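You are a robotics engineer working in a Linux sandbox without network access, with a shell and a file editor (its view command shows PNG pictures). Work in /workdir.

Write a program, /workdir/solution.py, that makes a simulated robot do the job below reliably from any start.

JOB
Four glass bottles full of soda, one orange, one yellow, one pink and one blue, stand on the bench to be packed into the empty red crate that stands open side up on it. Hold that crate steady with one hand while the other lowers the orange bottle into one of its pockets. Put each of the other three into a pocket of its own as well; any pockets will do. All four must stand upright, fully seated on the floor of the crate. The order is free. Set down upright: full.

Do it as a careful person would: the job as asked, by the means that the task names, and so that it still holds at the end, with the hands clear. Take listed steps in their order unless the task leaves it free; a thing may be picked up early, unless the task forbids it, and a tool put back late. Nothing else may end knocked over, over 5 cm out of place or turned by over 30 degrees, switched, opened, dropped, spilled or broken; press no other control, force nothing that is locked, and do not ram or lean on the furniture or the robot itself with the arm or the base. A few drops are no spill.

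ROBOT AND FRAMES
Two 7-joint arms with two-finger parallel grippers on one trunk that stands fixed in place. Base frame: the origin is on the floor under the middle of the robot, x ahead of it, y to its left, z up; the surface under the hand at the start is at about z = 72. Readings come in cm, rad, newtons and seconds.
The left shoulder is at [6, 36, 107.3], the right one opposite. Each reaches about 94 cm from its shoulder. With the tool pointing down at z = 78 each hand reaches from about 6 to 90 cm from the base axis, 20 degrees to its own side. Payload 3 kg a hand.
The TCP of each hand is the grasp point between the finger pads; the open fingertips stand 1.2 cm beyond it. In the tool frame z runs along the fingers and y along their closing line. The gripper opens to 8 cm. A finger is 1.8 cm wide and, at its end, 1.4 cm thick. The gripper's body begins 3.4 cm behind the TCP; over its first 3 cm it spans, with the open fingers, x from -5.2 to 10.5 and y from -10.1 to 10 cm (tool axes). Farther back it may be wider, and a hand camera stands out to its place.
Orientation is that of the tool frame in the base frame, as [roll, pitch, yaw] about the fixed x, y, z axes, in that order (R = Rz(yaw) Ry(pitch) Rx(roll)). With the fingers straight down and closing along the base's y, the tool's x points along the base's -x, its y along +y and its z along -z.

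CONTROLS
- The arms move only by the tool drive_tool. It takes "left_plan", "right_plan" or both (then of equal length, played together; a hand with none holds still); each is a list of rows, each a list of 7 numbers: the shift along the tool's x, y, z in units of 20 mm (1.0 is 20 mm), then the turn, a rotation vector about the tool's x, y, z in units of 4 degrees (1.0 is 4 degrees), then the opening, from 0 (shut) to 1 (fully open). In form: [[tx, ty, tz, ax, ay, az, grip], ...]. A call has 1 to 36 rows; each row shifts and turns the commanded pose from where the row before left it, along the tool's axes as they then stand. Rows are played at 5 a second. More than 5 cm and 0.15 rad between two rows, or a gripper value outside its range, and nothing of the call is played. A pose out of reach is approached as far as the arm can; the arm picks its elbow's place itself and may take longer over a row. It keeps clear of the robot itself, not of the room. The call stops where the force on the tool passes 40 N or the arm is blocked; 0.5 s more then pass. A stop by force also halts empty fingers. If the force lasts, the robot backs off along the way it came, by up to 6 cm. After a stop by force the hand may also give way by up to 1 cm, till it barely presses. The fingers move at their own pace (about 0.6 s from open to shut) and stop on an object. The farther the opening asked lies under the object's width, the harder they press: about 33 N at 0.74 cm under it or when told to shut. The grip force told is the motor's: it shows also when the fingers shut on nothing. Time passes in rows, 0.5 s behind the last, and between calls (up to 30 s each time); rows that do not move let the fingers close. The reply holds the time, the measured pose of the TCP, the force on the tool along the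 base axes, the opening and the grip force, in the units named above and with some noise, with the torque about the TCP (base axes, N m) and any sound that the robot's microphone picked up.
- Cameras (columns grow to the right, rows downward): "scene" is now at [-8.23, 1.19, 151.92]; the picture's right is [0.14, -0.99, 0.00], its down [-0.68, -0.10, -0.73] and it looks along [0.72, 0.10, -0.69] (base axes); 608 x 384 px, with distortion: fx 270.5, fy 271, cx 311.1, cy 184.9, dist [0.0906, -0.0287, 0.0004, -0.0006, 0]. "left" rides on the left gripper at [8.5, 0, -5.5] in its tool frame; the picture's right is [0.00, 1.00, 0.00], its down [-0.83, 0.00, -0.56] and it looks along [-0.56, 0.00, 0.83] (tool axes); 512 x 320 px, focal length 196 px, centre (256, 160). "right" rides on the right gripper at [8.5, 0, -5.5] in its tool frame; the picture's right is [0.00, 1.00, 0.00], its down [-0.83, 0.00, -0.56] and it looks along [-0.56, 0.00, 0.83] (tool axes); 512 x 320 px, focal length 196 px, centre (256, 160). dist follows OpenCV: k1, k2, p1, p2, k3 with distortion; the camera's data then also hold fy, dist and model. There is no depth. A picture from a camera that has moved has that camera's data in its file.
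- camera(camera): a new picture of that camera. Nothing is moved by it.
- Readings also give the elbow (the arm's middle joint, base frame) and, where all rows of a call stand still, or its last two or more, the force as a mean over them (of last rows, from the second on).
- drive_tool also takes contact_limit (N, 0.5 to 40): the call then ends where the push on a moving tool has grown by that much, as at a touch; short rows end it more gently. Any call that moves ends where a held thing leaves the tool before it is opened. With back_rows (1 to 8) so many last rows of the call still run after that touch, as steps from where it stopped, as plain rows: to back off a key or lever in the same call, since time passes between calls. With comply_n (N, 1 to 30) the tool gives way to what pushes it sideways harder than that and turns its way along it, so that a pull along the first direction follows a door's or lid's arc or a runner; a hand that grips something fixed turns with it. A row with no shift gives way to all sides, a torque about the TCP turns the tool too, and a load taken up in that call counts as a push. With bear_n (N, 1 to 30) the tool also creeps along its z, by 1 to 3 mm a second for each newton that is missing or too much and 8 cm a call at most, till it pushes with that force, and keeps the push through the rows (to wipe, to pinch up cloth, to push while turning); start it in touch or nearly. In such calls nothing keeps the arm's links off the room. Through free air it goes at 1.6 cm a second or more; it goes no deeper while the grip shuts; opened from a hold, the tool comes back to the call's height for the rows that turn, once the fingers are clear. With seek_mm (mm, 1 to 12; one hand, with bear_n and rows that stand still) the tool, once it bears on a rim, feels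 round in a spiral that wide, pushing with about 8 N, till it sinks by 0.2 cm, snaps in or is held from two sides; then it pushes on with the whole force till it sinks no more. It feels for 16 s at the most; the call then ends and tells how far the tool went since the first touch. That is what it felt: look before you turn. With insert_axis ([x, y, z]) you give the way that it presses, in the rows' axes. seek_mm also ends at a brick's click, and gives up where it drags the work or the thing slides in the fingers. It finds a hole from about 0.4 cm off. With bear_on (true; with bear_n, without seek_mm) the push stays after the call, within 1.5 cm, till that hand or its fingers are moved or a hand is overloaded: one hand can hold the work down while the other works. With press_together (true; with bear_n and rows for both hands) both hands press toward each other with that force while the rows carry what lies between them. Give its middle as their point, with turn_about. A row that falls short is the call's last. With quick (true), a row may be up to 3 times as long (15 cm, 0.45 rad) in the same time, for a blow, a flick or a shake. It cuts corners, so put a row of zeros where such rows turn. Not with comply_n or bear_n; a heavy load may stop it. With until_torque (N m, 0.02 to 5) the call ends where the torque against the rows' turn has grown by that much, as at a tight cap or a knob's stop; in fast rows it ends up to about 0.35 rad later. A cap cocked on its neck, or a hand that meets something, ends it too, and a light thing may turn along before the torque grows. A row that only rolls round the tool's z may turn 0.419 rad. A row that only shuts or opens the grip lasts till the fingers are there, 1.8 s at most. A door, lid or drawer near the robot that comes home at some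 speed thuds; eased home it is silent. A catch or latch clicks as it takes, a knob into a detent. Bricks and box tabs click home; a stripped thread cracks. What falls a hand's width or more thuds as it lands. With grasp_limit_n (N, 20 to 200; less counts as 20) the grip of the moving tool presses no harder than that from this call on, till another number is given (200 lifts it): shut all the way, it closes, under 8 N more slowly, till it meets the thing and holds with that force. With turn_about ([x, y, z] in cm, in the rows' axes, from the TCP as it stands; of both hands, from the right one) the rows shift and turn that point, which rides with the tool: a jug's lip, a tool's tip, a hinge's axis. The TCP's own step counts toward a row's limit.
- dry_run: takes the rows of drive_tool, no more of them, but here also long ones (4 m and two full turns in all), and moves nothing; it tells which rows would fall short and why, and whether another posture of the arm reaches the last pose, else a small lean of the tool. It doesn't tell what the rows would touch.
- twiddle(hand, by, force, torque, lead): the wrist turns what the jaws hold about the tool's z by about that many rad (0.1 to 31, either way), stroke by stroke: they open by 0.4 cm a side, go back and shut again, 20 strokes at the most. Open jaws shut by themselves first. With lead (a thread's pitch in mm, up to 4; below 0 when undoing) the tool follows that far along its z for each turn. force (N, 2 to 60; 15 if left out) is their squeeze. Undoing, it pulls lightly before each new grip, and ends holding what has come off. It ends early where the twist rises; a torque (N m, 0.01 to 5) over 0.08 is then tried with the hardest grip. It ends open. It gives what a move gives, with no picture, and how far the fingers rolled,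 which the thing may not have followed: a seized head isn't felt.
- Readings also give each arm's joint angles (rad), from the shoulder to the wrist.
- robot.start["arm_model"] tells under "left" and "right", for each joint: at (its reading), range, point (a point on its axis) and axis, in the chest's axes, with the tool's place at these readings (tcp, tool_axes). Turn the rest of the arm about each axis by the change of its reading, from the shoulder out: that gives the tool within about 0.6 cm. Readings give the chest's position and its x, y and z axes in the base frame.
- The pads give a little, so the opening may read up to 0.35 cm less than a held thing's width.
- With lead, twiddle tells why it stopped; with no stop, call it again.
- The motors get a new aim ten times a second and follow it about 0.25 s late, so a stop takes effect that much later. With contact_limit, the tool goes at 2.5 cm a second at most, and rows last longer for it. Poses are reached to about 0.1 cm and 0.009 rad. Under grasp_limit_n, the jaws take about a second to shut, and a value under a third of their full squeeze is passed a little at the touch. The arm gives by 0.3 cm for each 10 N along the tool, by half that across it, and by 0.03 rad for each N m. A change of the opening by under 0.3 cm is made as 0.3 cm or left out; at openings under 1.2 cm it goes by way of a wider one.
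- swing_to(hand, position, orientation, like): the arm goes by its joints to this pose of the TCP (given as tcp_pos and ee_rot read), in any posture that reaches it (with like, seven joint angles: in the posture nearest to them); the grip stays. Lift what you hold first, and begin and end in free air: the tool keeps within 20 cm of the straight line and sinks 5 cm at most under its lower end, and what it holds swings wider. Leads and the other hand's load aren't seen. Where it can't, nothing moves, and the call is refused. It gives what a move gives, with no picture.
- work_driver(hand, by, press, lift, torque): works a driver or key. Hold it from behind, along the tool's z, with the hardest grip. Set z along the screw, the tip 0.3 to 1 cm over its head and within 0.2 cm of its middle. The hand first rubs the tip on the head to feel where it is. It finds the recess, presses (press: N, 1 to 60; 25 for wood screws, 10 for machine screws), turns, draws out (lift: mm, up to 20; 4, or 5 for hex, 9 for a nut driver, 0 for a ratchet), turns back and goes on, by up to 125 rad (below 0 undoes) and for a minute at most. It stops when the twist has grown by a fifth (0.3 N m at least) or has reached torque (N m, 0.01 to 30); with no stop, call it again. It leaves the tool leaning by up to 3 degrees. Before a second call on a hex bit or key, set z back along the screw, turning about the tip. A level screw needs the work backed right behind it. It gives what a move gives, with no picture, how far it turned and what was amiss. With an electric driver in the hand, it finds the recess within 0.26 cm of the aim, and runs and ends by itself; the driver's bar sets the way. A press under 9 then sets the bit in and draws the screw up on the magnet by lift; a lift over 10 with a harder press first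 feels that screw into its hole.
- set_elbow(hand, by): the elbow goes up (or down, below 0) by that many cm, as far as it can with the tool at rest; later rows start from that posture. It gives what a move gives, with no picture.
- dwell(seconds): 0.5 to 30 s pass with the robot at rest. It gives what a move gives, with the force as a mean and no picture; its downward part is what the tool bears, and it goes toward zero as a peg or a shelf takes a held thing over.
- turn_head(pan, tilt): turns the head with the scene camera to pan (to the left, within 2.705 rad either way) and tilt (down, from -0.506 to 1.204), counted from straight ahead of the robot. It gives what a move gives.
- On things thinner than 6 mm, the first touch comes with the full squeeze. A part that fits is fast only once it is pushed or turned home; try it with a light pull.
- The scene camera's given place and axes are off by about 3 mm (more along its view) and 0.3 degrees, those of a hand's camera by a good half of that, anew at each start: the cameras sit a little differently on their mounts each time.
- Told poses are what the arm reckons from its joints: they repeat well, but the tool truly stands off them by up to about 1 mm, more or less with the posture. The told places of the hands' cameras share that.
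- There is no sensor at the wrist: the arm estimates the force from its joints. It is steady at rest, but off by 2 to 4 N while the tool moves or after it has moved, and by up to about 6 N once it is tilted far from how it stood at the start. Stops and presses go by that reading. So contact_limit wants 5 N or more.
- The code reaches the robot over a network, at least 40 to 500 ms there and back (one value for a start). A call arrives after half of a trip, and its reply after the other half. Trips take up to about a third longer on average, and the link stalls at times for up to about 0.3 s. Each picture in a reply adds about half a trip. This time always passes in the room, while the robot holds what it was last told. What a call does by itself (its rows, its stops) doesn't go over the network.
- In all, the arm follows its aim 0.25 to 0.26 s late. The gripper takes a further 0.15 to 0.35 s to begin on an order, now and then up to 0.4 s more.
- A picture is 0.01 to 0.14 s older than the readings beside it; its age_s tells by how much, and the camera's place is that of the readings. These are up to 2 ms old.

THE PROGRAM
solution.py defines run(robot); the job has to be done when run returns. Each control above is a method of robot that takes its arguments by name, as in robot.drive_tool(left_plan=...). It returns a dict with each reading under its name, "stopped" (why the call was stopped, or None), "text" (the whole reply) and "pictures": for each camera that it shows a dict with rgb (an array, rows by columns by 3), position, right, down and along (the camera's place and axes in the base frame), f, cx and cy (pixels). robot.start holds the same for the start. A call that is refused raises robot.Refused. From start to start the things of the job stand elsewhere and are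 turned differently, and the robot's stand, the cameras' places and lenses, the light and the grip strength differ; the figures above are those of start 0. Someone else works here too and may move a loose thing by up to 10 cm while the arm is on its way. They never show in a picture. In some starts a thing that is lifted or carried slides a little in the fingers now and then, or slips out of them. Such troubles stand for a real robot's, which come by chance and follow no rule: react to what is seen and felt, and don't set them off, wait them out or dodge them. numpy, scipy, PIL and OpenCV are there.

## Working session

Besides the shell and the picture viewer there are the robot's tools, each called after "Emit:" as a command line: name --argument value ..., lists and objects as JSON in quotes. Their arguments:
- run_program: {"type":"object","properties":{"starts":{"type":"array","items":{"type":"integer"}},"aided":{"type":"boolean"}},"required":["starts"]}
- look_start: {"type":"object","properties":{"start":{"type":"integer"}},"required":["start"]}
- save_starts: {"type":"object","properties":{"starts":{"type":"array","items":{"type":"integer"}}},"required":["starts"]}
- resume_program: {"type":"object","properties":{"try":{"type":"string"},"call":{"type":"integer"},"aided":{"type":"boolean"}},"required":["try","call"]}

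Start 0 reads:
t: 0.0
left_tcp_pos: [45.68, 29.02, 136.91]
left_ee_rot: [-3.142, 0.0, 3.14]
left_contact_force: [0.0, 0.0, 0.0]
left_wrist_torque: [0.0, 0.0, 0.0]
left_grip_width: 7.99
left_grip_force: 0.0
left_joint angles: [0.11, -0.363, 0.045, 1.674, 0.016, 1.831, 0.155]
left_elbow: [2.41, 36.0, 139.81]
right_tcp_pos: [51.47, -18.39, 136.75]
right_ee_rot: [3.141, 0.0, -3.141]
right_contact_force: [0.0, 0.0, 0.0]
right_wrist_torque: [0.0, 0.0, 0.0]
right_grip_width: 7.99
right_grip_force: 0.1
right_joint angles: [0.279, -0.101, 0.082, 1.412, 0.009, 1.831, 0.363]
right_elbow: [10.6, -34.0, 139.61]
chest position: [0.0, -0.0, 107.29]
chest axes: [[1.0, -0.0002, 0.0], [0.0002, 1.0, 0.0], [0.0, 0.0, 1.0]]
head pan, tilt: [0.145, 0.759]
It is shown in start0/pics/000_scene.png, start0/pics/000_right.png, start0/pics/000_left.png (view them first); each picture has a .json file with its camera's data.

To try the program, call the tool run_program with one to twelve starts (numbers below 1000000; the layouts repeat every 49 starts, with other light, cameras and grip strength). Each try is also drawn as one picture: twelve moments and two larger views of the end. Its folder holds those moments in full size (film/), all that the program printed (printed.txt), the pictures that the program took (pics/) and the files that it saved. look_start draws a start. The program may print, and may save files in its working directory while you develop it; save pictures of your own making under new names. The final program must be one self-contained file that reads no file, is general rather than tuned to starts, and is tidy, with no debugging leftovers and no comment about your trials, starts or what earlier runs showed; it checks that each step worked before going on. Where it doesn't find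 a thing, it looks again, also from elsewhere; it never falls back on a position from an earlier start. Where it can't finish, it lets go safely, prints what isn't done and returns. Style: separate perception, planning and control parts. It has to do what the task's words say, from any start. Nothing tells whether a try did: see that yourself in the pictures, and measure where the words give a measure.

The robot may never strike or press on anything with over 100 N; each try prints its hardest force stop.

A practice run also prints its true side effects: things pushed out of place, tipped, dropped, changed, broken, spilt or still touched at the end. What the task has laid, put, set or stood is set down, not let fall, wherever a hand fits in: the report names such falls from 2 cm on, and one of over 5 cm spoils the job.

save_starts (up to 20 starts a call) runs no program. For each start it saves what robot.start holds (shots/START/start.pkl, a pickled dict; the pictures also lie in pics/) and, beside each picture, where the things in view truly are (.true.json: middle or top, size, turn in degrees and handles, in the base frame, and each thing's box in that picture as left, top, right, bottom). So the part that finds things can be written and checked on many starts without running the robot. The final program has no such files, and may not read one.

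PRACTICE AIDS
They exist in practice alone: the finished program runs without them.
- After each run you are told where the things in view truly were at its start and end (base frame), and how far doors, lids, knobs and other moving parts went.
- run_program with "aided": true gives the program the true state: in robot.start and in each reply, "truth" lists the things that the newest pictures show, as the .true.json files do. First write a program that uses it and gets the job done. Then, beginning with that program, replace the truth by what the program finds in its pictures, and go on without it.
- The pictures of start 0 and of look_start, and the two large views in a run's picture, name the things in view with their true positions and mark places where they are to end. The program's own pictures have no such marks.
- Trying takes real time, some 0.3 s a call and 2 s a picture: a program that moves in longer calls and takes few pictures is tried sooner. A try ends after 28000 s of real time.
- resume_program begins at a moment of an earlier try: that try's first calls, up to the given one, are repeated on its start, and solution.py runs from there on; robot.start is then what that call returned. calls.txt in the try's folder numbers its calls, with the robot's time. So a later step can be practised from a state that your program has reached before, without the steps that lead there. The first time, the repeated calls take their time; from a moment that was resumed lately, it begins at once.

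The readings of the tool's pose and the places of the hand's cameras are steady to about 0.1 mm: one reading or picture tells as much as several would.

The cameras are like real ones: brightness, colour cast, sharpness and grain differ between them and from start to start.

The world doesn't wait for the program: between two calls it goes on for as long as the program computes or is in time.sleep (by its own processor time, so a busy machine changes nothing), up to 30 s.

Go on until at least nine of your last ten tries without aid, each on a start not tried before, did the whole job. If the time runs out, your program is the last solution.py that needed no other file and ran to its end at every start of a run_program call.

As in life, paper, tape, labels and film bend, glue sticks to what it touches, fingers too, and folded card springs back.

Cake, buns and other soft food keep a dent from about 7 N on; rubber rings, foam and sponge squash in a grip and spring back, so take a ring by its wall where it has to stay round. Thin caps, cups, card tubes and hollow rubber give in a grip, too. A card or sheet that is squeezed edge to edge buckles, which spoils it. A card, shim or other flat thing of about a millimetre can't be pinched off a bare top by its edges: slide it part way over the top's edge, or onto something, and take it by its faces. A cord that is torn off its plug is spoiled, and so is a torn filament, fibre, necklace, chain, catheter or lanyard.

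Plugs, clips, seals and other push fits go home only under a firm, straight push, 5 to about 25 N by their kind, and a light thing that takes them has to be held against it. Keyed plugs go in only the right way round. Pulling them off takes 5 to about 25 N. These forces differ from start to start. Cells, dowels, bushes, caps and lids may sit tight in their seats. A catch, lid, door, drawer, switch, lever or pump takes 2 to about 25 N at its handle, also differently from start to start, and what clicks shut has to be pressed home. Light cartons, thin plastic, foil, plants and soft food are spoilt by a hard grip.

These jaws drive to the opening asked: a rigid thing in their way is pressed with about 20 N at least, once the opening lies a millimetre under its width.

```bash
cd /workdir; ls -laR . | head -50; cat start0/pics/*.json; nproc; free -g; python3 -c "import sys, cv2, scipy, numpy; print(sys.version, cv2.__version__, scipy.__version__, numpy.__version__)"
```

```text
.:
total 16
drwxr-xr-x  4 agent agent 4096 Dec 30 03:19 .
drwxr-xr-x 22 root  root  4096 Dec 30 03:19 ..
drwxr-xr-x  2 agent agent 4096 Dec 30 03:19 pics
drwxr-xr-x  3 agent agent 4096 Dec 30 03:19 start0

./pics:
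total 8
drwxr-xr-x 2 agent agent 4096 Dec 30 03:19 .
drwxr-xr-x 4 agent agent 4096 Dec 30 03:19 ..

./start0:
total 12
drwxr-xr-x 3 agent agent 4096 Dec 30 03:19 .
drwxr-xr-x 4 agent agent 4096 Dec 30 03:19 ..
drwxr-xr-x 2 agent agent 4096 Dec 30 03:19 pics

./start0/pics:
total 908
drwxr-xr-x 2 agent agent   4096 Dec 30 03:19 .
drwxr-xr-x 3 agent agent   4096 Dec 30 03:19 ..
-rw-r--r-- 1 agent agent    191 Jan  1  1970 000_left.json
-rw-r--r-- 1 agent agent 277092 Jan  1  1970 000_left.png
-rw-r--r-- 1 agent agent    193 Jan  1  1970 000_right.json
-rw-r--r-- 1 agent agent 260074 Jan  1  1970 000_right.png
-rw-r--r-- 1 agent agent    273 Jan  1  1970 000_scene.json
-rw-r--r-- 1 agent agent 365426 Jan  1  1970 000_scene.png
{"position": [37.12, 29.1, 142.36], "right": [0.0012, 1.0, 0.0015], "down": [0.8263, -0.0019, 0.5631], "along": [0.5631, 0.0005, -0.8263], "f": 196.3, "cx": 256.0, "cy": 160.0, "age_s": 0.02}{"position": [43.02, -18.38, 142.17], "right": [0.0004, 1.0, 0.0007], "down": [0.8264, -0.0008, 0.5631], "along": [0.563, 0.0003, -0.8264], "f": 196.3, "cx": 256.0, "cy": 160.0, "age_s": 0.041}{"position": [-8.23, 1.19, 151.92], "right": [0.1438, -0.9896, 0.0], "down": [-0.6812, -0.099, -0.7254], "along": [0.7179, 0.1043, -0.6883], "f": 270.5, "cx": 311.1, "cy": 184.9, "fy": 271.0, "dist": [0.0906, -0.0287, 0.0004, -0.0006, 0], "model": "radial", "age_s": 0.045}2
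               total        used        free      shared  buff/cache   available
Mem:               3           0           3           0           0           3
Swap:              0           0           0
3.13.15 (main, Aug  5 2026, 12:25:43) [GCC 15.3.0] 4.12.0 1.16.1 2.3.5
```

View /workdir/start0/pics/000_scene.png

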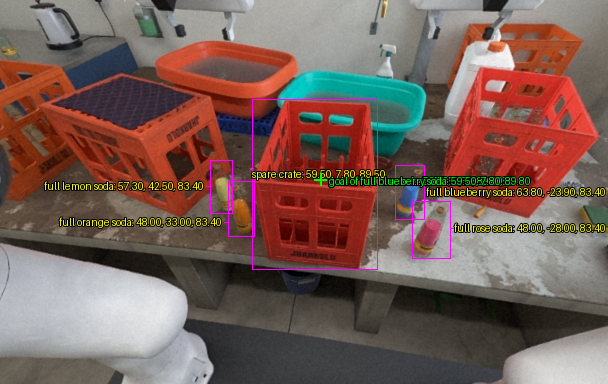

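View /workdir/start0/pics/000_left.png

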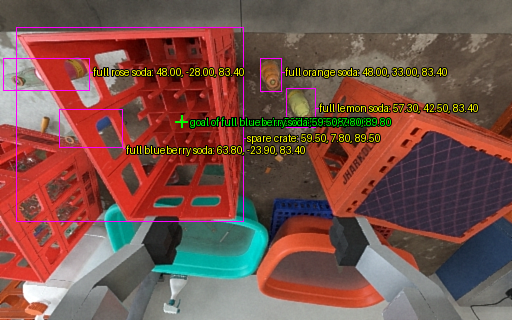

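View /workdir/start0/pics/000_right.png

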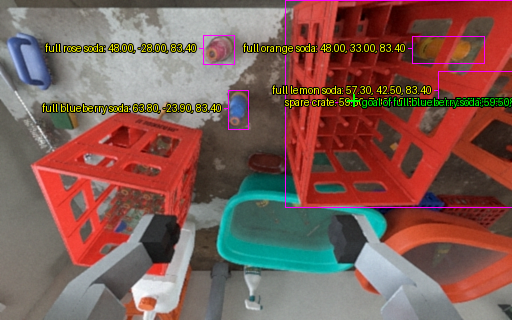

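Emit:
save_starts --starts '[0,1,2,3,4,5,6,7,8,9,10,11,12,13,14,15,16,17,18,19]'

```text
shots/0: start.pkl, pics/000_scene.true.json, pics/000_right.true.json, pics/000_left.true.json
shots/1: start.pkl, pics/000_scene.true.json, pics/000_right.true.json, pics/000_left.true.json
shots/2: start.pkl, pics/000_scene.true.json, pics/000_right.true.json, pics/000_left.true.json
shots/3: start.pkl, pics/000_scene.true.json, pics/000_right.true.json, pics/000_left.true.json
shots/4: start.pkl, pics/000_scene.true.json, pics/000_right.true.json, pics/000_left.true.json
shots/5: start.pkl, pics/000_scene.true.json, pics/000_right.true.json, pics/000_left.true.json
shots/6: start.pkl, pics/000_scene.true.json, pics/000_right.true.json, pics/000_left.true.json
shots/7: start.pkl, pics/000_scene.true.json, pics/000_right.true.json, pics/000_left.true.json
shots/8: start.pkl, pics/000_scene.true.json, pics/000_right.true.json, pics/000_left.true.json
shots/9: start.pkl, pics/000_scene.true.json, pics/000_right.true.json, pics/000_left.true.json
shots/10: start.pkl, pics/000_scene.true.json, pics/000_right.true.json, pics/000_left.true.json
shots/11: start.pkl, pics/000_scene.true.json, pics/000_right.true.json, pics/000_left.true.json
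shots/12: start.pkl, pics/000_scene.true.json, pics/000_right.true.json, pics/000_left.true.json
shots/13: start.pkl, pics/000_scene.true.json, pics/000_right.true.json, pics/000_left.true.json
shots/14: start.pkl, pics/000_scene.true.json, pics/000_right.true.json, pics/000_left.true.json
shots/15: start.pkl, pics/000_scene.true.json, pics/000_right.true.json, pics/000_left.true.json
shots/16: start.pkl, pics/000_scene.true.json, pics/000_right.true.json, pics/000_left.true.json
shots/17: start.pkl, pics/000_scene.true.json, pics/000_right.true.json, pics/000_left.true.json
shots/18: start.pkl, pics/000_scene.true.json, pics/000_right.true.json, pics/000_left.true.json
shots/19: start.pkl, pics/000_scene.true.json, pics/000_right.true.json, pics/000_left.true.json
```

```bash
cd /workdir; ls shots/0 shots/0/pics; cat shots/0/pics/000_scene.true.json; echo; python3 -c "
import pickle
s=pickle.load(open('shots/0/start.pkl','rb'))
for k,v in s.items():
    if k=='pictures':
        for c,p in v.items(): print(c,{a:(b if a!='rgb' else b.shape) for a,b in p.items()})
    else: print(k,v)
"
```

```text
shots/0:
pics
start.pkl

shots/0/pics:
000_left.json
000_left.png
000_left.true.json
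000_right.json
000_right.png
000_right.true.json
000_scene.json
000_scene.png
000_scene.true.json
{"time_s": 0.0, "things": [{"name": "spare crate", "centre": [59.5, 7.8, 89.5], "size": [43.3, 29.6, 35.0], "yaw": 2.0, "tilt": 0, "foot_top_z": [72.0, 107.0], "handles": [[38.4, 1.6, 104.9], [80.9, 2.8, 104.9]], "box": [252, 99, 377, 269]}, {"name": "full orange soda", "centre": [48.0, 33.0, 83.4], "size": [5.9, 5.6, 22.8], "yaw": -90.0, "tilt": 0, "foot_top_z": [72.0, 94.8], "box": [228, 181, 254, 236]}, {"name": "full lemon soda", "centre": [57.3, 42.5, 83.4], "size": [5.9, 5.6, 22.8], "yaw": 26.0, "tilt": 0, "foot_top_z": [72.0, 94.8], "box": [210, 160, 232, 213]}, {"name": "full rose soda", "centre": [48.0, -28.0, 83.4], "size": [5.9, 5.6, 22.8], "yaw": -90.0, "tilt": 0, "foot_top_z": [72.0, 94.8], "box": [412, 201, 450, 258]}, {"name": "full blueberry soda", "centre": [63.8, -23.9, 83.4], "size": [5.9, 5.6, 22.8], "yaw": 77.0, "tilt": 0, "foot_top_z": [72.0, 94.8], "box": [395, 165, 424, 219]}]}
stopped None
text t: 0.0
left_tcp_pos: [45.68, 29.02, 136.91]
left_ee_rot: [-3.142, 0.0, 3.14]
left_contact_force: [0.0, 0.0, 0.0]
left_wrist_torque: [0.0, 0.0, 0.0]
left_grip_width: 7.99
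left_grip_force: 0.0
left_joint angles: [0.11, -0.363, 0.045, 1.674, 0.016, 1.831, 0.155]
left_elbow: [2.41, 36.0, 139.81]
right_tcp_pos: [51.47, -18.39, 136.75]
right_ee_rot: [3.141, 0.0, -3.141]
right_contact_force: [0.0, 0.0, 0.0]
right_wrist_torque: [0.0, 0.0, 0.0]
right_grip_width: 7.99
right_grip_force: 0.1
right_joint angles: [0.279, -0.101, 0.082, 1.412, 0.009, 1.831, 0.363]
right_elbow: [10.6, -34.0, 139.61]
chest position: [0.0, -0.0, 107.29]
chest axes: [[1.0, -0.0002, 0.0], [0.0002, 1.0, 0.0], [0.0, 0.0, 1.0]]
head pan, tilt: [0.145, 0.759]
t 0.0
left_tcp_pos [45.68, 29.02, 136.91]
left_ee_rot [-3.142, 0.0, 3.14]
left_contact_force [0.0, 0.0, 0.0]
left_wrist_torque [0.0, 0.0, 0.0]
left_grip_width 7.99
left_grip_force 0.0
left_joint angles [0.11, -0.363, 0.045, 1.674, 0.016, 1.831, 0.155]
left_elbow [2.41, 36.0, 139.81]
right_tcp_pos [51.47, -18.39, 136.75]
right_ee_rot [3.141, 0.0, -3.141]
right_contact_force [0.0, 0.0, 0.0]
right_wrist_torque [0.0, 0.0, 0.0]
right_grip_width 7.99
right_grip_force 0.1
right_joint angles [0.279, -0.101, 0.082, 1.412, 0.009, 1.831, 0.363]
right_elbow [10.6, -34.0, 139.61]
chest position [0.0, -0.0, 107.29]
chest axes [[1.0, -0.0002, 0.0], [0.0002, 1.0, 0.0], [0.0, 0.0, 1.0]]
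head pan, tilt [0.145, 0.759]
scene {'position': array([ -8.23,   1.19, 151.92]), 'right': array([ 0.1438, -0.9896,  0.    ]), 'down': array([-0.6812, -0.099 , -0.7254]), 'along': array([ 0.7179,  0.1043, -0.6883]), 'f': 270.5, 'cx': 311.1, 'cy': 184.9, 'fy': 271.0, 'dist': array([ 0.0906, -0.0287,  0.0004, -0.0006,  0.    ]), 'model': 'radial', 'age_s': 0.045, 'rgb': (384, 608, 3)}
right {'position': array([ 43.02, -18.38, 142.17]), 'right': array([4.e-04, 1.e+00, 7.e-04]), 'down': array([ 8.264e-01, -8.000e-04,  5.631e-01]), 'along': array([ 5.630e-01,  3.000e-04, -8.264e-01]), 'f': 196.3, 'cx': 256.0, 'cy': 160.0, 'age_s': 0.041, 'rgb': (320, 512, 3)}
left {'position': array([ 37.12,  29.1 , 142.36]), 'right': array([0.0012, 1.    , 0.0015]), 'down': array([ 0.8263, -0.0019,  0.5631]), 'along': array([ 5.631e-01,  5.000e-04, -8.263e-01]), 'f': 196.3, 'cx': 256.0, 'cy': 160.0, 'age_s': 0.02, 'rgb': (320, 512, 3)}
arm_model {'left': {'at': [0.11013, -0.36373, 0.0459, 1.67429, 0.01606, 1.8305, 0.15586], 'range': [[-2.86234, 2.86234], [-1.72788, 1.72788], [-2.86234, 2.86234], [0.10472, 3.03687], [-2.86234, 2.86234], [-0.57596, 3.12414], [-3.64774, 2.07694]], 'point': [[6.0, 36.0, 0.0], [6.0, 36.0, 0.0], [-5.17, 37.24, 29.53], [2.44, 36.01, 32.46], [36.98, 30.39, 50.3], [36.98, 30.39, 50.3], [45.68, 29.02, 39.6]], 'axis': [[0.0, 0.0, -1.0], [0.1099, 0.9939, 0.0], [0.3535, -0.0391, -0.9346], [0.1524, 0.9882, 0.0163], [-0.9545, 0.1514, -0.2568], [0.1565, 0.9877, 0.0008], [-0.0002, -0.0007, 1.0]], 'slides': [False, False, False, False, False, False, False], 'tcp': [45.68, 29.03, 29.6], 'tool_axes': [[-1.0, 0.0012, -0.0002], [0.0012, 1.0, 0.0007], [0.0002, 0.0007, -1.0]]}, 'right': {'at': [0.27943, -0.10175, 0.08186, 1.41127, 0.00873, 1.83155, 0.36355], 'range': [[-2.86234, 2.86234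], [-1.72788, 1.72788], [-2.86234, 2.86234], [0.10472, 3.03687], [-2.86234, 2.86234], [-0.57596, 3.12414], [-3.64774, 2.07694]], 'point': [[6.0, -36.0, 0.0], [6.0, -36.0, 0.0], [2.91, -36.89, 31.44], [10.59, -33.98, 32.27], [43.26, -21.5, 50.15], [43.26, -21.5, 50.15], [51.49, -18.37, 39.45]], 'axis': [[0.0, 0.0, 1.0], [-0.2758, 0.9612, 0.0], [-0.0977, -0.028, 0.9948], [-0.353, 0.9356, -0.0083], [0.9032, 0.3431, 0.2579], [-0.3551, 0.9348, 0.0001], [0.0, 0.0002, -1.0]], 'slides': [False, False, False, False, False, False, False], 'tcp': [51.49, -18.37, 29.45], 'tool_axes': [[-1.0, 0.0006, 0.0], [0.0006, 1.0, 0.0002], [0.0, 0.0002, -1.0]]}}
```

Emit:
save_starts --starts '[20,21,22,23,24,25,26,27,28,29,30,31,32,33,34,35,36,37,38,39]'

```text
shots/20: start.pkl, pics/000_scene.true.json, pics/000_right.true.json, pics/000_left.true.json
shots/21: start.pkl, pics/000_scene.true.json, pics/000_right.true.json, pics/000_left.true.json
shots/22: start.pkl, pics/000_scene.true.json, pics/000_right.true.json, pics/000_left.true.json
shots/23: start.pkl, pics/000_scene.true.json, pics/000_right.true.json, pics/000_left.true.json
shots/24: start.pkl, pics/000_scene.true.json, pics/000_right.true.json, pics/000_left.true.json
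shots/25: start.pkl, pics/000_scene.true.json, pics/000_right.true.json, pics/000_left.true.json
shots/26: start.pkl, pics/000_scene.true.json, pics/000_right.true.json, pics/000_left.true.json
shots/27: start.pkl, pics/000_scene.true.json, pics/000_right.true.json, pics/000_left.true.json
shots/28: start.pkl, pics/000_scene.true.json, pics/000_right.true.json, pics/000_left.true.json
shots/29: start.pkl, pics/000_scene.true.json, pics/000_right.true.json, pics/000_left.true.json
shots/30: start.pkl, pics/000_scene.true.json, pics/000_right.true.json, pics/000_left.true.json
shots/31: start.pkl, pics/000_scene.true.json, pics/000_right.true.json, pics/000_left.true.json
shots/32: start.pkl, pics/000_scene.true.json, pics/000_right.true.json, pics/000_left.true.json
shots/33: start.pkl, pics/000_scene.true.json, pics/000_right.true.json, pics/000_left.true.json
shots/34: start.pkl, pics/000_scene.true.json, pics/000_right.true.json, pics/000_left.true.json
shots/35: start.pkl, pics/000_scene.true.json, pics/000_right.true.json, pics/000_left.true.json
shots/36: start.pkl, pics/000_scene.true.json, pics/000_right.true.json, pics/000_left.true.json
shots/37: start.pkl, pics/000_scene.true.json, pics/000_right.true.json, pics/000_left.true.json
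shots/38: start.pkl, pics/000_scene.true.json, pics/000_right.true.json, pics/000_left.true.json
shots/39: start.pkl, pics/000_scene.true.json, pics/000_right.true.json, pics/000_left.true.json
```

```bash
cd /workdir; mkdir -p dev; cat > dev/ls.py <<'E'
import pickle, json, glob, os
for i in sorted(int(x) for x in os.listdir('shots')):
    s=pickle.load(open(f'shots/{i}/start.pkl','rb'))
    th={}
    for c in ('scene','left','right'):
        for t in json.load(open(f'shots/{i}/pics/000_{c}.true.json'))['things']: th[t['name']]=t
    o=f'{i:3d} '
    for n in sorted(th):
        t=th[n]
        if 'crate' in n: o+=f"| {n} {t['centre']} {t['size']} {t['yaw']} z{t['foot_top_z']}"
        else: o+=f"| {n.split()[1][:4]} {t['centre'][:2]} "
    print(o, {tuple(t['size']) for n,t in th.items() if 'crate' not in n}, s['left_tcp_pos'], s['right_tcp_pos'], s['chest position'])
E
python3 dev/ls.py
```

```text
  0 | blue [63.8, -23.9] | lemo [57.3, 42.5] | oran [48.0, 33.0] | rose [48.0, -28.0] | spare crate [59.5, 7.8, 89.5] [43.3, 29.6, 35.0] 2.0 z[72.0, 107.0] {(5.9, 5.6, 22.8)} [45.68, 29.02, 136.91] [51.47, -18.39, 136.75] [0.0, -0.0, 107.29]
  1 | blue [86.0, -32.1] | lemo [62.3, 40.7] | oran [55.8, 24.4] | rose [53.7, -30.5] | spare crate [69.0, -2.0, 89.5] [43.3, 29.6, 35.0] -90.0 z[72.0, 107.0] {(5.9, 5.6, 22.8)} [43.68, 21.1, 135.78] [43.03, -22.49, 139.88] [0.02, -0.02, 107.3]
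  2 | blue [64.0, -28.0] | lemo [64.0, 33.0] | oran [64.0, 43.0] | rose [45.3, -26.9] | spare crate [58.3, 9.5, 89.5] [43.3, 29.6, 35.0] -3.0 z[72.0, 107.0] {(5.9, 5.6, 22.8)} [40.71, 26.39, 141.33] [39.97, -9.28, 139.66] [0.02, 0.0, 107.3]
  3 | blue [82.6, -24.0] | lemo [75.5, 29.8] | oran [60.6, 30.4] | rose [65.5, -21.1] | spare crate [63.3, 0.0, 89.5] [43.3, 29.6, 35.0] -178.0 z[72.0, 107.0] {(5.9, 5.6, 22.8)} [44.37, 19.61, 137.02] [49.67, -18.4, 132.79] [0.03, -0.0, 107.3]
  4 | blue [62.0, -45.6] | lemo [60.0, 31.5] | oran [43.1, 24.8] | rose [48.0, -33.0] | spare crate [64.0, -2.0, 89.5] [43.3, 29.6, 35.0] -90.0 z[72.0, 107.0] {(5.9, 5.6, 22.8)} [45.88, 15.89, 138.83] [44.09, -20.21, 134.17] [0.01, 0.01, 107.31]
  5 | blue [53.7, -20.9] | lemo [59.0, 33.0] | oran [53.3, 42.8] | rose [56.1, -36.6] | spare crate [52.7, 4.1, 89.5] [43.3, 29.6, 35.0] 12.0 z[72.0, 107.0] {(5.9, 5.6, 22.8)} [43.58, 21.21, 134.57] [39.46, -11.39, 139.81] [0.01, 0.01, 107.31]
  6 | blue [57.8, -43.5] | lemo [84.1, 40.1] | oran [53.4, 36.7] | rose [43.2, -33.0] | spare crate [55.6, -5.8, 89.5] [43.3, 29.6, 35.0] -10.0 z[72.0, 107.0] {(5.9, 5.6, 22.8)} [45.22, 17.67, 139.14] [42.12, -24.07, 138.3] [0.0, -0.01, 107.28]Traceback (most recent call last):
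  File "/workdir/dev/ls.py", line 11, in <module>
    else: o+=f"| {n.split()[1][:4]} {t['centre'][:2]} "
                  ~~~~~~~~~^^^
IndexError: list index out of range
```

Emit:
save_starts --starts '[40,41,42,43,44,45,46,47,48]'

```text
shots/40: start.pkl, pics/000_scene.true.json, pics/000_right.true.json, pics/000_left.true.json
shots/41: start.pkl, pics/000_scene.true.json, pics/000_right.true.json, pics/000_left.true.json
shots/42: start.pkl, pics/000_scene.true.json, pics/000_right.true.json, pics/000_left.true.json
shots/43: start.pkl, pics/000_scene.true.json, pics/000_right.true.json, pics/000_left.true.json
shots/44: start.pkl, pics/000_scene.true.json, pics/000_right.true.json, pics/000_left.true.json
shots/45: start.pkl, pics/000_scene.true.json, pics/000_right.true.json, pics/000_left.true.json
shots/46: start.pkl, pics/000_scene.true.json, pics/000_right.true.json, pics/000_left.true.json
shots/47: start.pkl, pics/000_scene.true.json, pics/000_right.true.json, pics/000_left.true.json
shots/48: start.pkl, pics/000_scene.true.json, pics/000_right.true.json, pics/000_left.true.json
```

```bash
cd /workdir; cat shots/7/pics/000_scene.true.json; cat > dev/ls.py <<'E'
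import pickle, json, glob, os
for i in sorted(int(x) for x in os.listdir('shots')):
    s=pickle.load(open(f'shots/{i}/start.pkl','rb'))
    th={}
    for c in ('scene','left','right'):
        for t in json.load(open(f'shots/{i}/pics/000_{c}.true.json'))['things']: th[t['name']]=t
    o=f'{i:3d} '
    for n in sorted(th):
        t=th[n]
        if 'soda' in n: o+=f"| {n.split()[1][:4]} {t['centre'][:2]} "
        elif n=='spare crate': o+=f"| C {t['centre']} {t['yaw']} "
        else: o+=f"| {n} {t['centre']}"
    print(o, len({tuple(t['size']) for n,t in th.items()}))
E
python3 dev/ls.py
```

```text
{"time_s": 0.0, "things": [{"name": "spare crate", "centre": [59.0, 3.0, 89.5], "size": [43.3, 29.6, 35.0], "yaw": -90.0, "tilt": 0, "foot_top_z": [72.0, 107.0], "handles": [[53.4, 24.2, 104.9], [53.4, -18.3, 104.9]], "box": [187, 83, 374, 237]}, {"name": "full orange soda", "centre": [38.9, 15.6, 83.4], "size": [5.9, 5.6, 22.8], "yaw": 130.0, "tilt": 0, "foot_top_z": [72.0, 94.8], "box": [229, 198, 260, 257]}, {"name": "full lemon soda", "centre": [59.0, 33.0, 83.4], "size": [5.9, 5.6, 22.8], "yaw": -90.0, "tilt": 0, "foot_top_z": [72.0, 94.8], "box": [178, 150, 210, 208]}, {"name": "full rose soda", "centre": [41.4, -31.6, 83.4], "size": [5.9, 5.6, 22.8], "yaw": -70.0, "tilt": 0, "foot_top_z": [72.0, 94.8], "box": [388, 182, 423, 241]}, {"name": "full blueberry soda", "centre": [50.1, -38.5, 83.4], "size": [5.9, 5.6, 22.8], "yaw": 174.0, "tilt": 0, "foot_top_z": [72.0, 94.8], "box": [414, 160, 436, 218]}, {"name": "marble", "centre": [38.9, 15.6, 92.3], "moves": "slides", "axis": [0.0, 0.0, 1.0], "now": 5.3, "shut_open": [0.0, 5.3]}, {"name": "marble", "centre": [41.4, -31.6, 92.3], "moves": "slides", "axis": [0.0, 0.0, 1.0], "now": 5.3, "shut_open": [0.0, 5.3]}]}  0 |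 blue [63.8, -23.9] | lemo [57.3, 42.5] | oran [48.0, 33.0] | rose [48.0, -28.0] | C [59.5, 7.8, 89.5] 2.0  2
  1 | blue [86.0, -32.1] | lemo [62.3, 40.7] | oran [55.8, 24.4] | rose [53.7, -30.5] | C [69.0, -2.0, 89.5] -90.0  2
  2 | blue [64.0, -28.0] | lemo [64.0, 33.0] | oran [64.0, 43.0] | rose [45.3, -26.9] | C [58.3, 9.5, 89.5] -3.0  2
  3 | blue [82.6, -24.0] | lemo [75.5, 29.8] | oran [60.6, 30.4] | rose [65.5, -21.1] | C [63.3, 0.0, 89.5] -178.0  2
  4 | blue [62.0, -45.6] | lemo [60.0, 31.5] | oran [43.1, 24.8] | rose [48.0, -33.0] | C [64.0, -2.0, 89.5] -90.0  2
  5 | blue [53.7, -20.9] | lemo [59.0, 33.0] | oran [53.3, 42.8] | rose [56.1, -36.6] | C [52.7, 4.1, 89.5] 12.0  2
  6 | blue [57.8, -43.5] | lemo [84.1, 40.1] | oran [53.4, 36.7] | rose [43.2, -33.0] | C [55.6, -5.8, 89.5] -10.0  2Traceback (most recent call last):
  File "/workdir/dev/ls.py", line 13, in <module>
    print(o, len({tuple(t['size']) for n,t in th.items()}))
                        ~^^^^^^^^
KeyError: 'size'
```

```bash
cd /workdir; cat > dev/ls.py <<'E'
import pickle, json, glob, os
for i in sorted(int(x) for x in os.listdir('shots')):
    s=pickle.load(open(f'shots/{i}/start.pkl','rb'))
    th={}
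    for c in ('scene','left','right'):
        for t in json.load(open(f'shots/{i}/pics/000_{c}.true.json'))['things']:
            if t['name']!='marble': th[t['name']]=t
    o=f'{i:3d} '
    for n in sorted(th):
        t=th[n]
        if 'soda' in n: o+=f"| {n.split()[1][:4]} {t['centre'][:2]} "
        elif n=='spare crate': o+=f"| C {t['centre']} {t['yaw']} "
        else: o+=f"| {n} {t['centre']}"
    print(o, len({tuple(t.get('size',())) for n,t in th.items()}))
E
python3 dev/ls.py
cat > dev/sheet.py <<'E'
import sys,pickle,cv2,numpy as np
ids=[int(x) for x in sys.argv[3:]]
cam=sys.argv[1]
ims=[]
for i in ids:
    s=pickle.load(open(f'shots/{i}/start.pkl','rb'))
    im=s['pictures'][cam]['rgb'][:,:,::-1].copy()
    cv2.putText(im,str(i),(5,20),0,0.7,(0,255,255),2)
    ims.append(im)
while len(ims)%3: ims.append(ims[0]*0)
cv2.imwrite(sys.argv[2],np.vstack([np.hstack(ims[k:k+3]) for k in range(0,len(ims),3)]))
E
mkdir -p v; python3 dev/sheet.py scene v/a.png 0 1 2 3 4 5 6 7 8 9 10 11;python3 dev/sheet.py scene v/b.png 12 13 14 15 16 17 18 19 20 21 22 23
```

```text
  0 | blue [63.8, -23.9] | lemo [57.3, 42.5] | oran [48.0, 33.0] | rose [48.0, -28.0] | C [59.5, 7.8, 89.5] 2.0  2
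  1 | blue [86.0, -32.1] | lemo [62.3, 40.7] | oran [55.8, 24.4] | rose [53.7, -30.5] | C [69.0, -2.0, 89.5] -90.0  2
  2 | blue [64.0, -28.0] | lemo [64.0, 33.0] | oran [64.0, 43.0] | rose [45.3, -26.9] | C [58.3, 9.5, 89.5] -3.0  2
  3 | blue [82.6, -24.0] | lemo [75.5, 29.8] | oran [60.6, 30.4] | rose [65.5, -21.1] | C [63.3, 0.0, 89.5] -178.0  2
  4 | blue [62.0, -45.6] | lemo [60.0, 31.5] | oran [43.1, 24.8] | rose [48.0, -33.0] | C [64.0, -2.0, 89.5] -90.0  2
  5 | blue [53.7, -20.9] | lemo [59.0, 33.0] | oran [53.3, 42.8] | rose [56.1, -36.6] | C [52.7, 4.1, 89.5] 12.0  2
  6 | blue [57.8, -43.5] | lemo [84.1, 40.1] | oran [53.4, 36.7] | rose [43.2, -33.0] | C [55.6, -5.8, 89.5] -10.0  2
  7 | blue [50.1, -38.5] | lemo [59.0, 33.0] | oran [38.9, 15.6] | rose [41.4, -31.6] | C [59.0, 3.0, 89.5] -90.0  2
  8 | blue [64.4, -53.0] | lemo [76.0, 31.7] | oran [49.7, 27.6] | rose [48.1, -53.2] | C [68.3, -4.6, 89.5] 90.0  2
  9 | blue [43.1, -41.4] | lemo [65.9, 25.2] | oran [52.8, 10.5] | rose [59.5, -34.1] | C [56.3, -11.8, 89.5] -179.0  2
 10 | blue [65.8, -47.8] | lemo [52.4, 39.2] | oran [53.0, 28.0] | rose [56.0, -46.0] | C [58.5, -1.9, 89.5] -72.0  2
 11 | blue [60.1, -44.4] | lemo [79.3, 34.2] | oran [53.7, 42.9] | rose [53.0, -33.0] | C [64.0, 8.0, 89.5] -90.0  2
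 12 | blue [64.0, -33.0] | lemo [64.0, 28.0] | oran [44.2, 23.7] | rose [53.8, -51.2] | C [64.0, -2.0, 89.5] -90.0  2
 13 | blue [72.5, -21.7] | lemo [69.0, 38.0] | oran [57.4, 49.9] | rose [55.5, -47.2] | C [67.0, 9.6, 89.5] -79.0  2
 14 | blue [56.4, -41.6] | lemo [71.9, 34.4] | oran [53.0, 28.0] | rose [53.0, -33.0] | C [67.3, -0.8, 89.5] 94.0  2
 15 | blue [49.0, -49.8] | lemo [68.5, 30.2] | oran [53.1, 45.1] | rose [44.0, -35.6] | C [49.7, 7.9, 89.5] -3.0  2
 16 | blue [66.3, -32.2] | lemo [67.1, 24.8] | oran [46.5, 23.4] | rose [57.5, -31.3] | C [60.8, -5.9, 89.5] -174.0  2
 17 | blue [79.1, -32.1] | lemo [69.3, 40.5] | oran [46.4, 44.6] | rose [49.0, -16.3] | C [69.0, 3.0, 89.5] -90.0  2
 18 | blue [42.1, -29.8] | lemo [59.0, 28.0] | oran [39.6, 32.5] | rose [57.9, -46.4] | C [51.5, -1.3, 89.5] 16.0  2
 19 | blue [68.8, -26.9] | lemo [73.1, 48.4] | oran [60.1, 38.7] | rose [58.6, -30.6] | C [65.5, 7.0, 89.5] -88.0  2
 20 | blue [52.6, -45.1] | lemo [78.8, 39.3] | oran [42.3, 22.3] | rose [42.6, -20.7] | C [65.1, -5.3, 89.5] -89.0  2
 21 | blue [54.0, -33.0] | lemo [59.0, 33.0] | oran [38.6, 23.7] | rose [37.9, -31.6] | C [59.0, 3.0, 89.5] -90.0  2
 22 | blue [45.3, -45.0] | lemo [46.7, 36.9] | oran [60.8, 33.8] | rose [37.4, -24.1] | C [58.6, -6.0, 89.5] 86.0  2
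 23 | blue [59.4, -30.9] | lemo [56.5, 35.0] | oran [48.4, 26.5] | rose [56.1, -49.7] | C [60.6, 3.8, 89.5] 180.0  2
 24 | blue [48.1, -43.0] | lemo [78.9, 29.0] | oran [57.3, 43.9] | rose [51.1, -28.6] | C [58.5, 6.2, 89.5] 176.0  2
 25 | blue [53.5, -32.8] | lemo [51.1, 34.9] | oran [43.0, 28.0] | rose [43.0, -33.0] | C [59.0, -2.0, 89.5] -90.0  2
 26 | blue [52.2, -43.8] | lemo [64.1, 30.4] | oran [38.7, 21.7] | rose [55.2, -26.3] | C [59.0, 3.0, 89.5] -90.0  2
 27 | blue [69.0, -23.0] | lemo [69.0, 38.0] | oran [46.8, 27.9] | rose [54.3, -37.3] | C [69.0, 8.0, 89.5] -90.0  2
 28 | blue [69.0, -28.0] | lemo [69.0, 33.0] | oran [75.9, 40.9] | rose [46.6, -19.3] | C [65.2, 2.2, 89.5] 180.0  2
 29 | blue [48.9, -43.1] | lemo [76.4, 22.3] | oran [71.1, 37.7] | rose [48.5, -28.7] | C [61.5, -1.5, 89.5] 166.0  2
 30 | blue [69.0, -23.0] | lemo [69.0, 38.0] | oran [58.6, 49.2] | rose [63.6, -31.6] | C [63.3, -0.3, 89.5] 176.0  2
 31 | blue [62.5, -26.1] | lemo [74.2, 32.9] | oran [57.8, 43.8] | rose [58.2, -43.4] | C [59.5, 3.6, 89.5] -90.0  2
 32 | blue [68.0, -42.0] | lemo [76.5, 31.0] | oran [46.8, 23.5] | rose [49.2, -36.8] | C [66.1, -1.4, 89.5] 89.0  2
 33 | blue [57.0, -50.3] | lemo [82.0, 39.0] | oran [46.2, 28.3] | rose [44.3, -38.3] | C [63.8, -3.1, 89.5] 85.0  2
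 34 | blue [64.0, -23.0] | lemo [60.1, 34.8] | oran [46.1, 55.0] | rose [54.1, -24.1] | C [56.9, 6.0, 89.5] 91.0  2
 35 | blue [79.5, -30.8] | lemo [81.2, 37.9] | oran [46.4, 28.5] | rose [56.1, -26.6] | C [61.4, 3.6, 89.5] 7.0  2
 36 | blue [86.6, -28.8] | lemo [69.0, 33.0] | oran [47.5, 14.7] | rose [63.5, -37.0] | C [69.0, 3.0, 89.5] -90.0  2
 37 | blue [86.1, -32.7] | lemo [78.1, 41.4] | oran [53.4, 40.9] | rose [59.6, -34.8] | C [58.9, -2.2, 89.5] -69.0  2
 38 | blue [64.0, -33.0] | lemo [55.4, 28.9] | oran [41.7, 15.4] | rose [53.0, -37.5] | C [56.7, -7.0, 89.5] -171.0  2
 39 | blue [64.4, -45.2] | lemo [45.7, 35.7] | oran [64.2, 30.0] | rose [46.5, -48.3] | C [60.2, 6.2, 89.5] 178.0  2
 40 | blue [59.0, -33.0] | lemo [59.0, 28.0] | oran [46.4, 33.9] | rose [55.2, -41.8] | C [53.3, 1.5, 89.5] -1.0  2
 41 | blue [57.5, -43.6] | lemo [62.9, 30.8] | oran [51.4, 33.1] | rose [48.6, -39.6] | C [64.0, 3.0, 89.5] -90.0  2
 42 | blue [55.4, -41.4] | lemo [53.5, 44.2] | oran [59.2, 36.1] | rose [60.5, -30.3] | C [66.8, 5.4, 89.5] -87.0  2
 43 | blue [61.7, -29.8] | lemo [78.9, 35.3] | oran [41.2, 33.7] | rose [47.7, -37.3] | C [59.0, 1.1, 89.5] -96.0  2
 44 | blue [38.7, -31.1] | lemo [58.9, 45.6] | oran [38.1, 25.2] | rose [40.0, -40.7] | C [59.0, 8.0, 89.5] -90.0  2
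 45 | blue [63.8, -49.0] | lemo [78.8, 24.6] | oran [58.1, 36.4] | rose [55.6, -49.8] | C [67.2, -11.4, 89.5] 88.0  2
 46 | blue [66.7, -26.8] | lemo [64.0, 33.0] | oran [52.4, 44.9] | rose [51.6, -30.0] | C [57.2, 0.2, 89.5] -3.0  2
 47 | blue [57.2, -36.8] | lemo [69.0, 28.0] | oran [48.0, 8.9] | rose [56.6, -45.8] | C [69.0, -2.0, 89.5] -90.0  2
 48 | blue [78.3, -31.3] | lemo [53.9, 44.6] | oran [45.9, 55.1] | rose [64.4, -39.1] | C [56.0, 17.1, 89.5] -87.0  2
```

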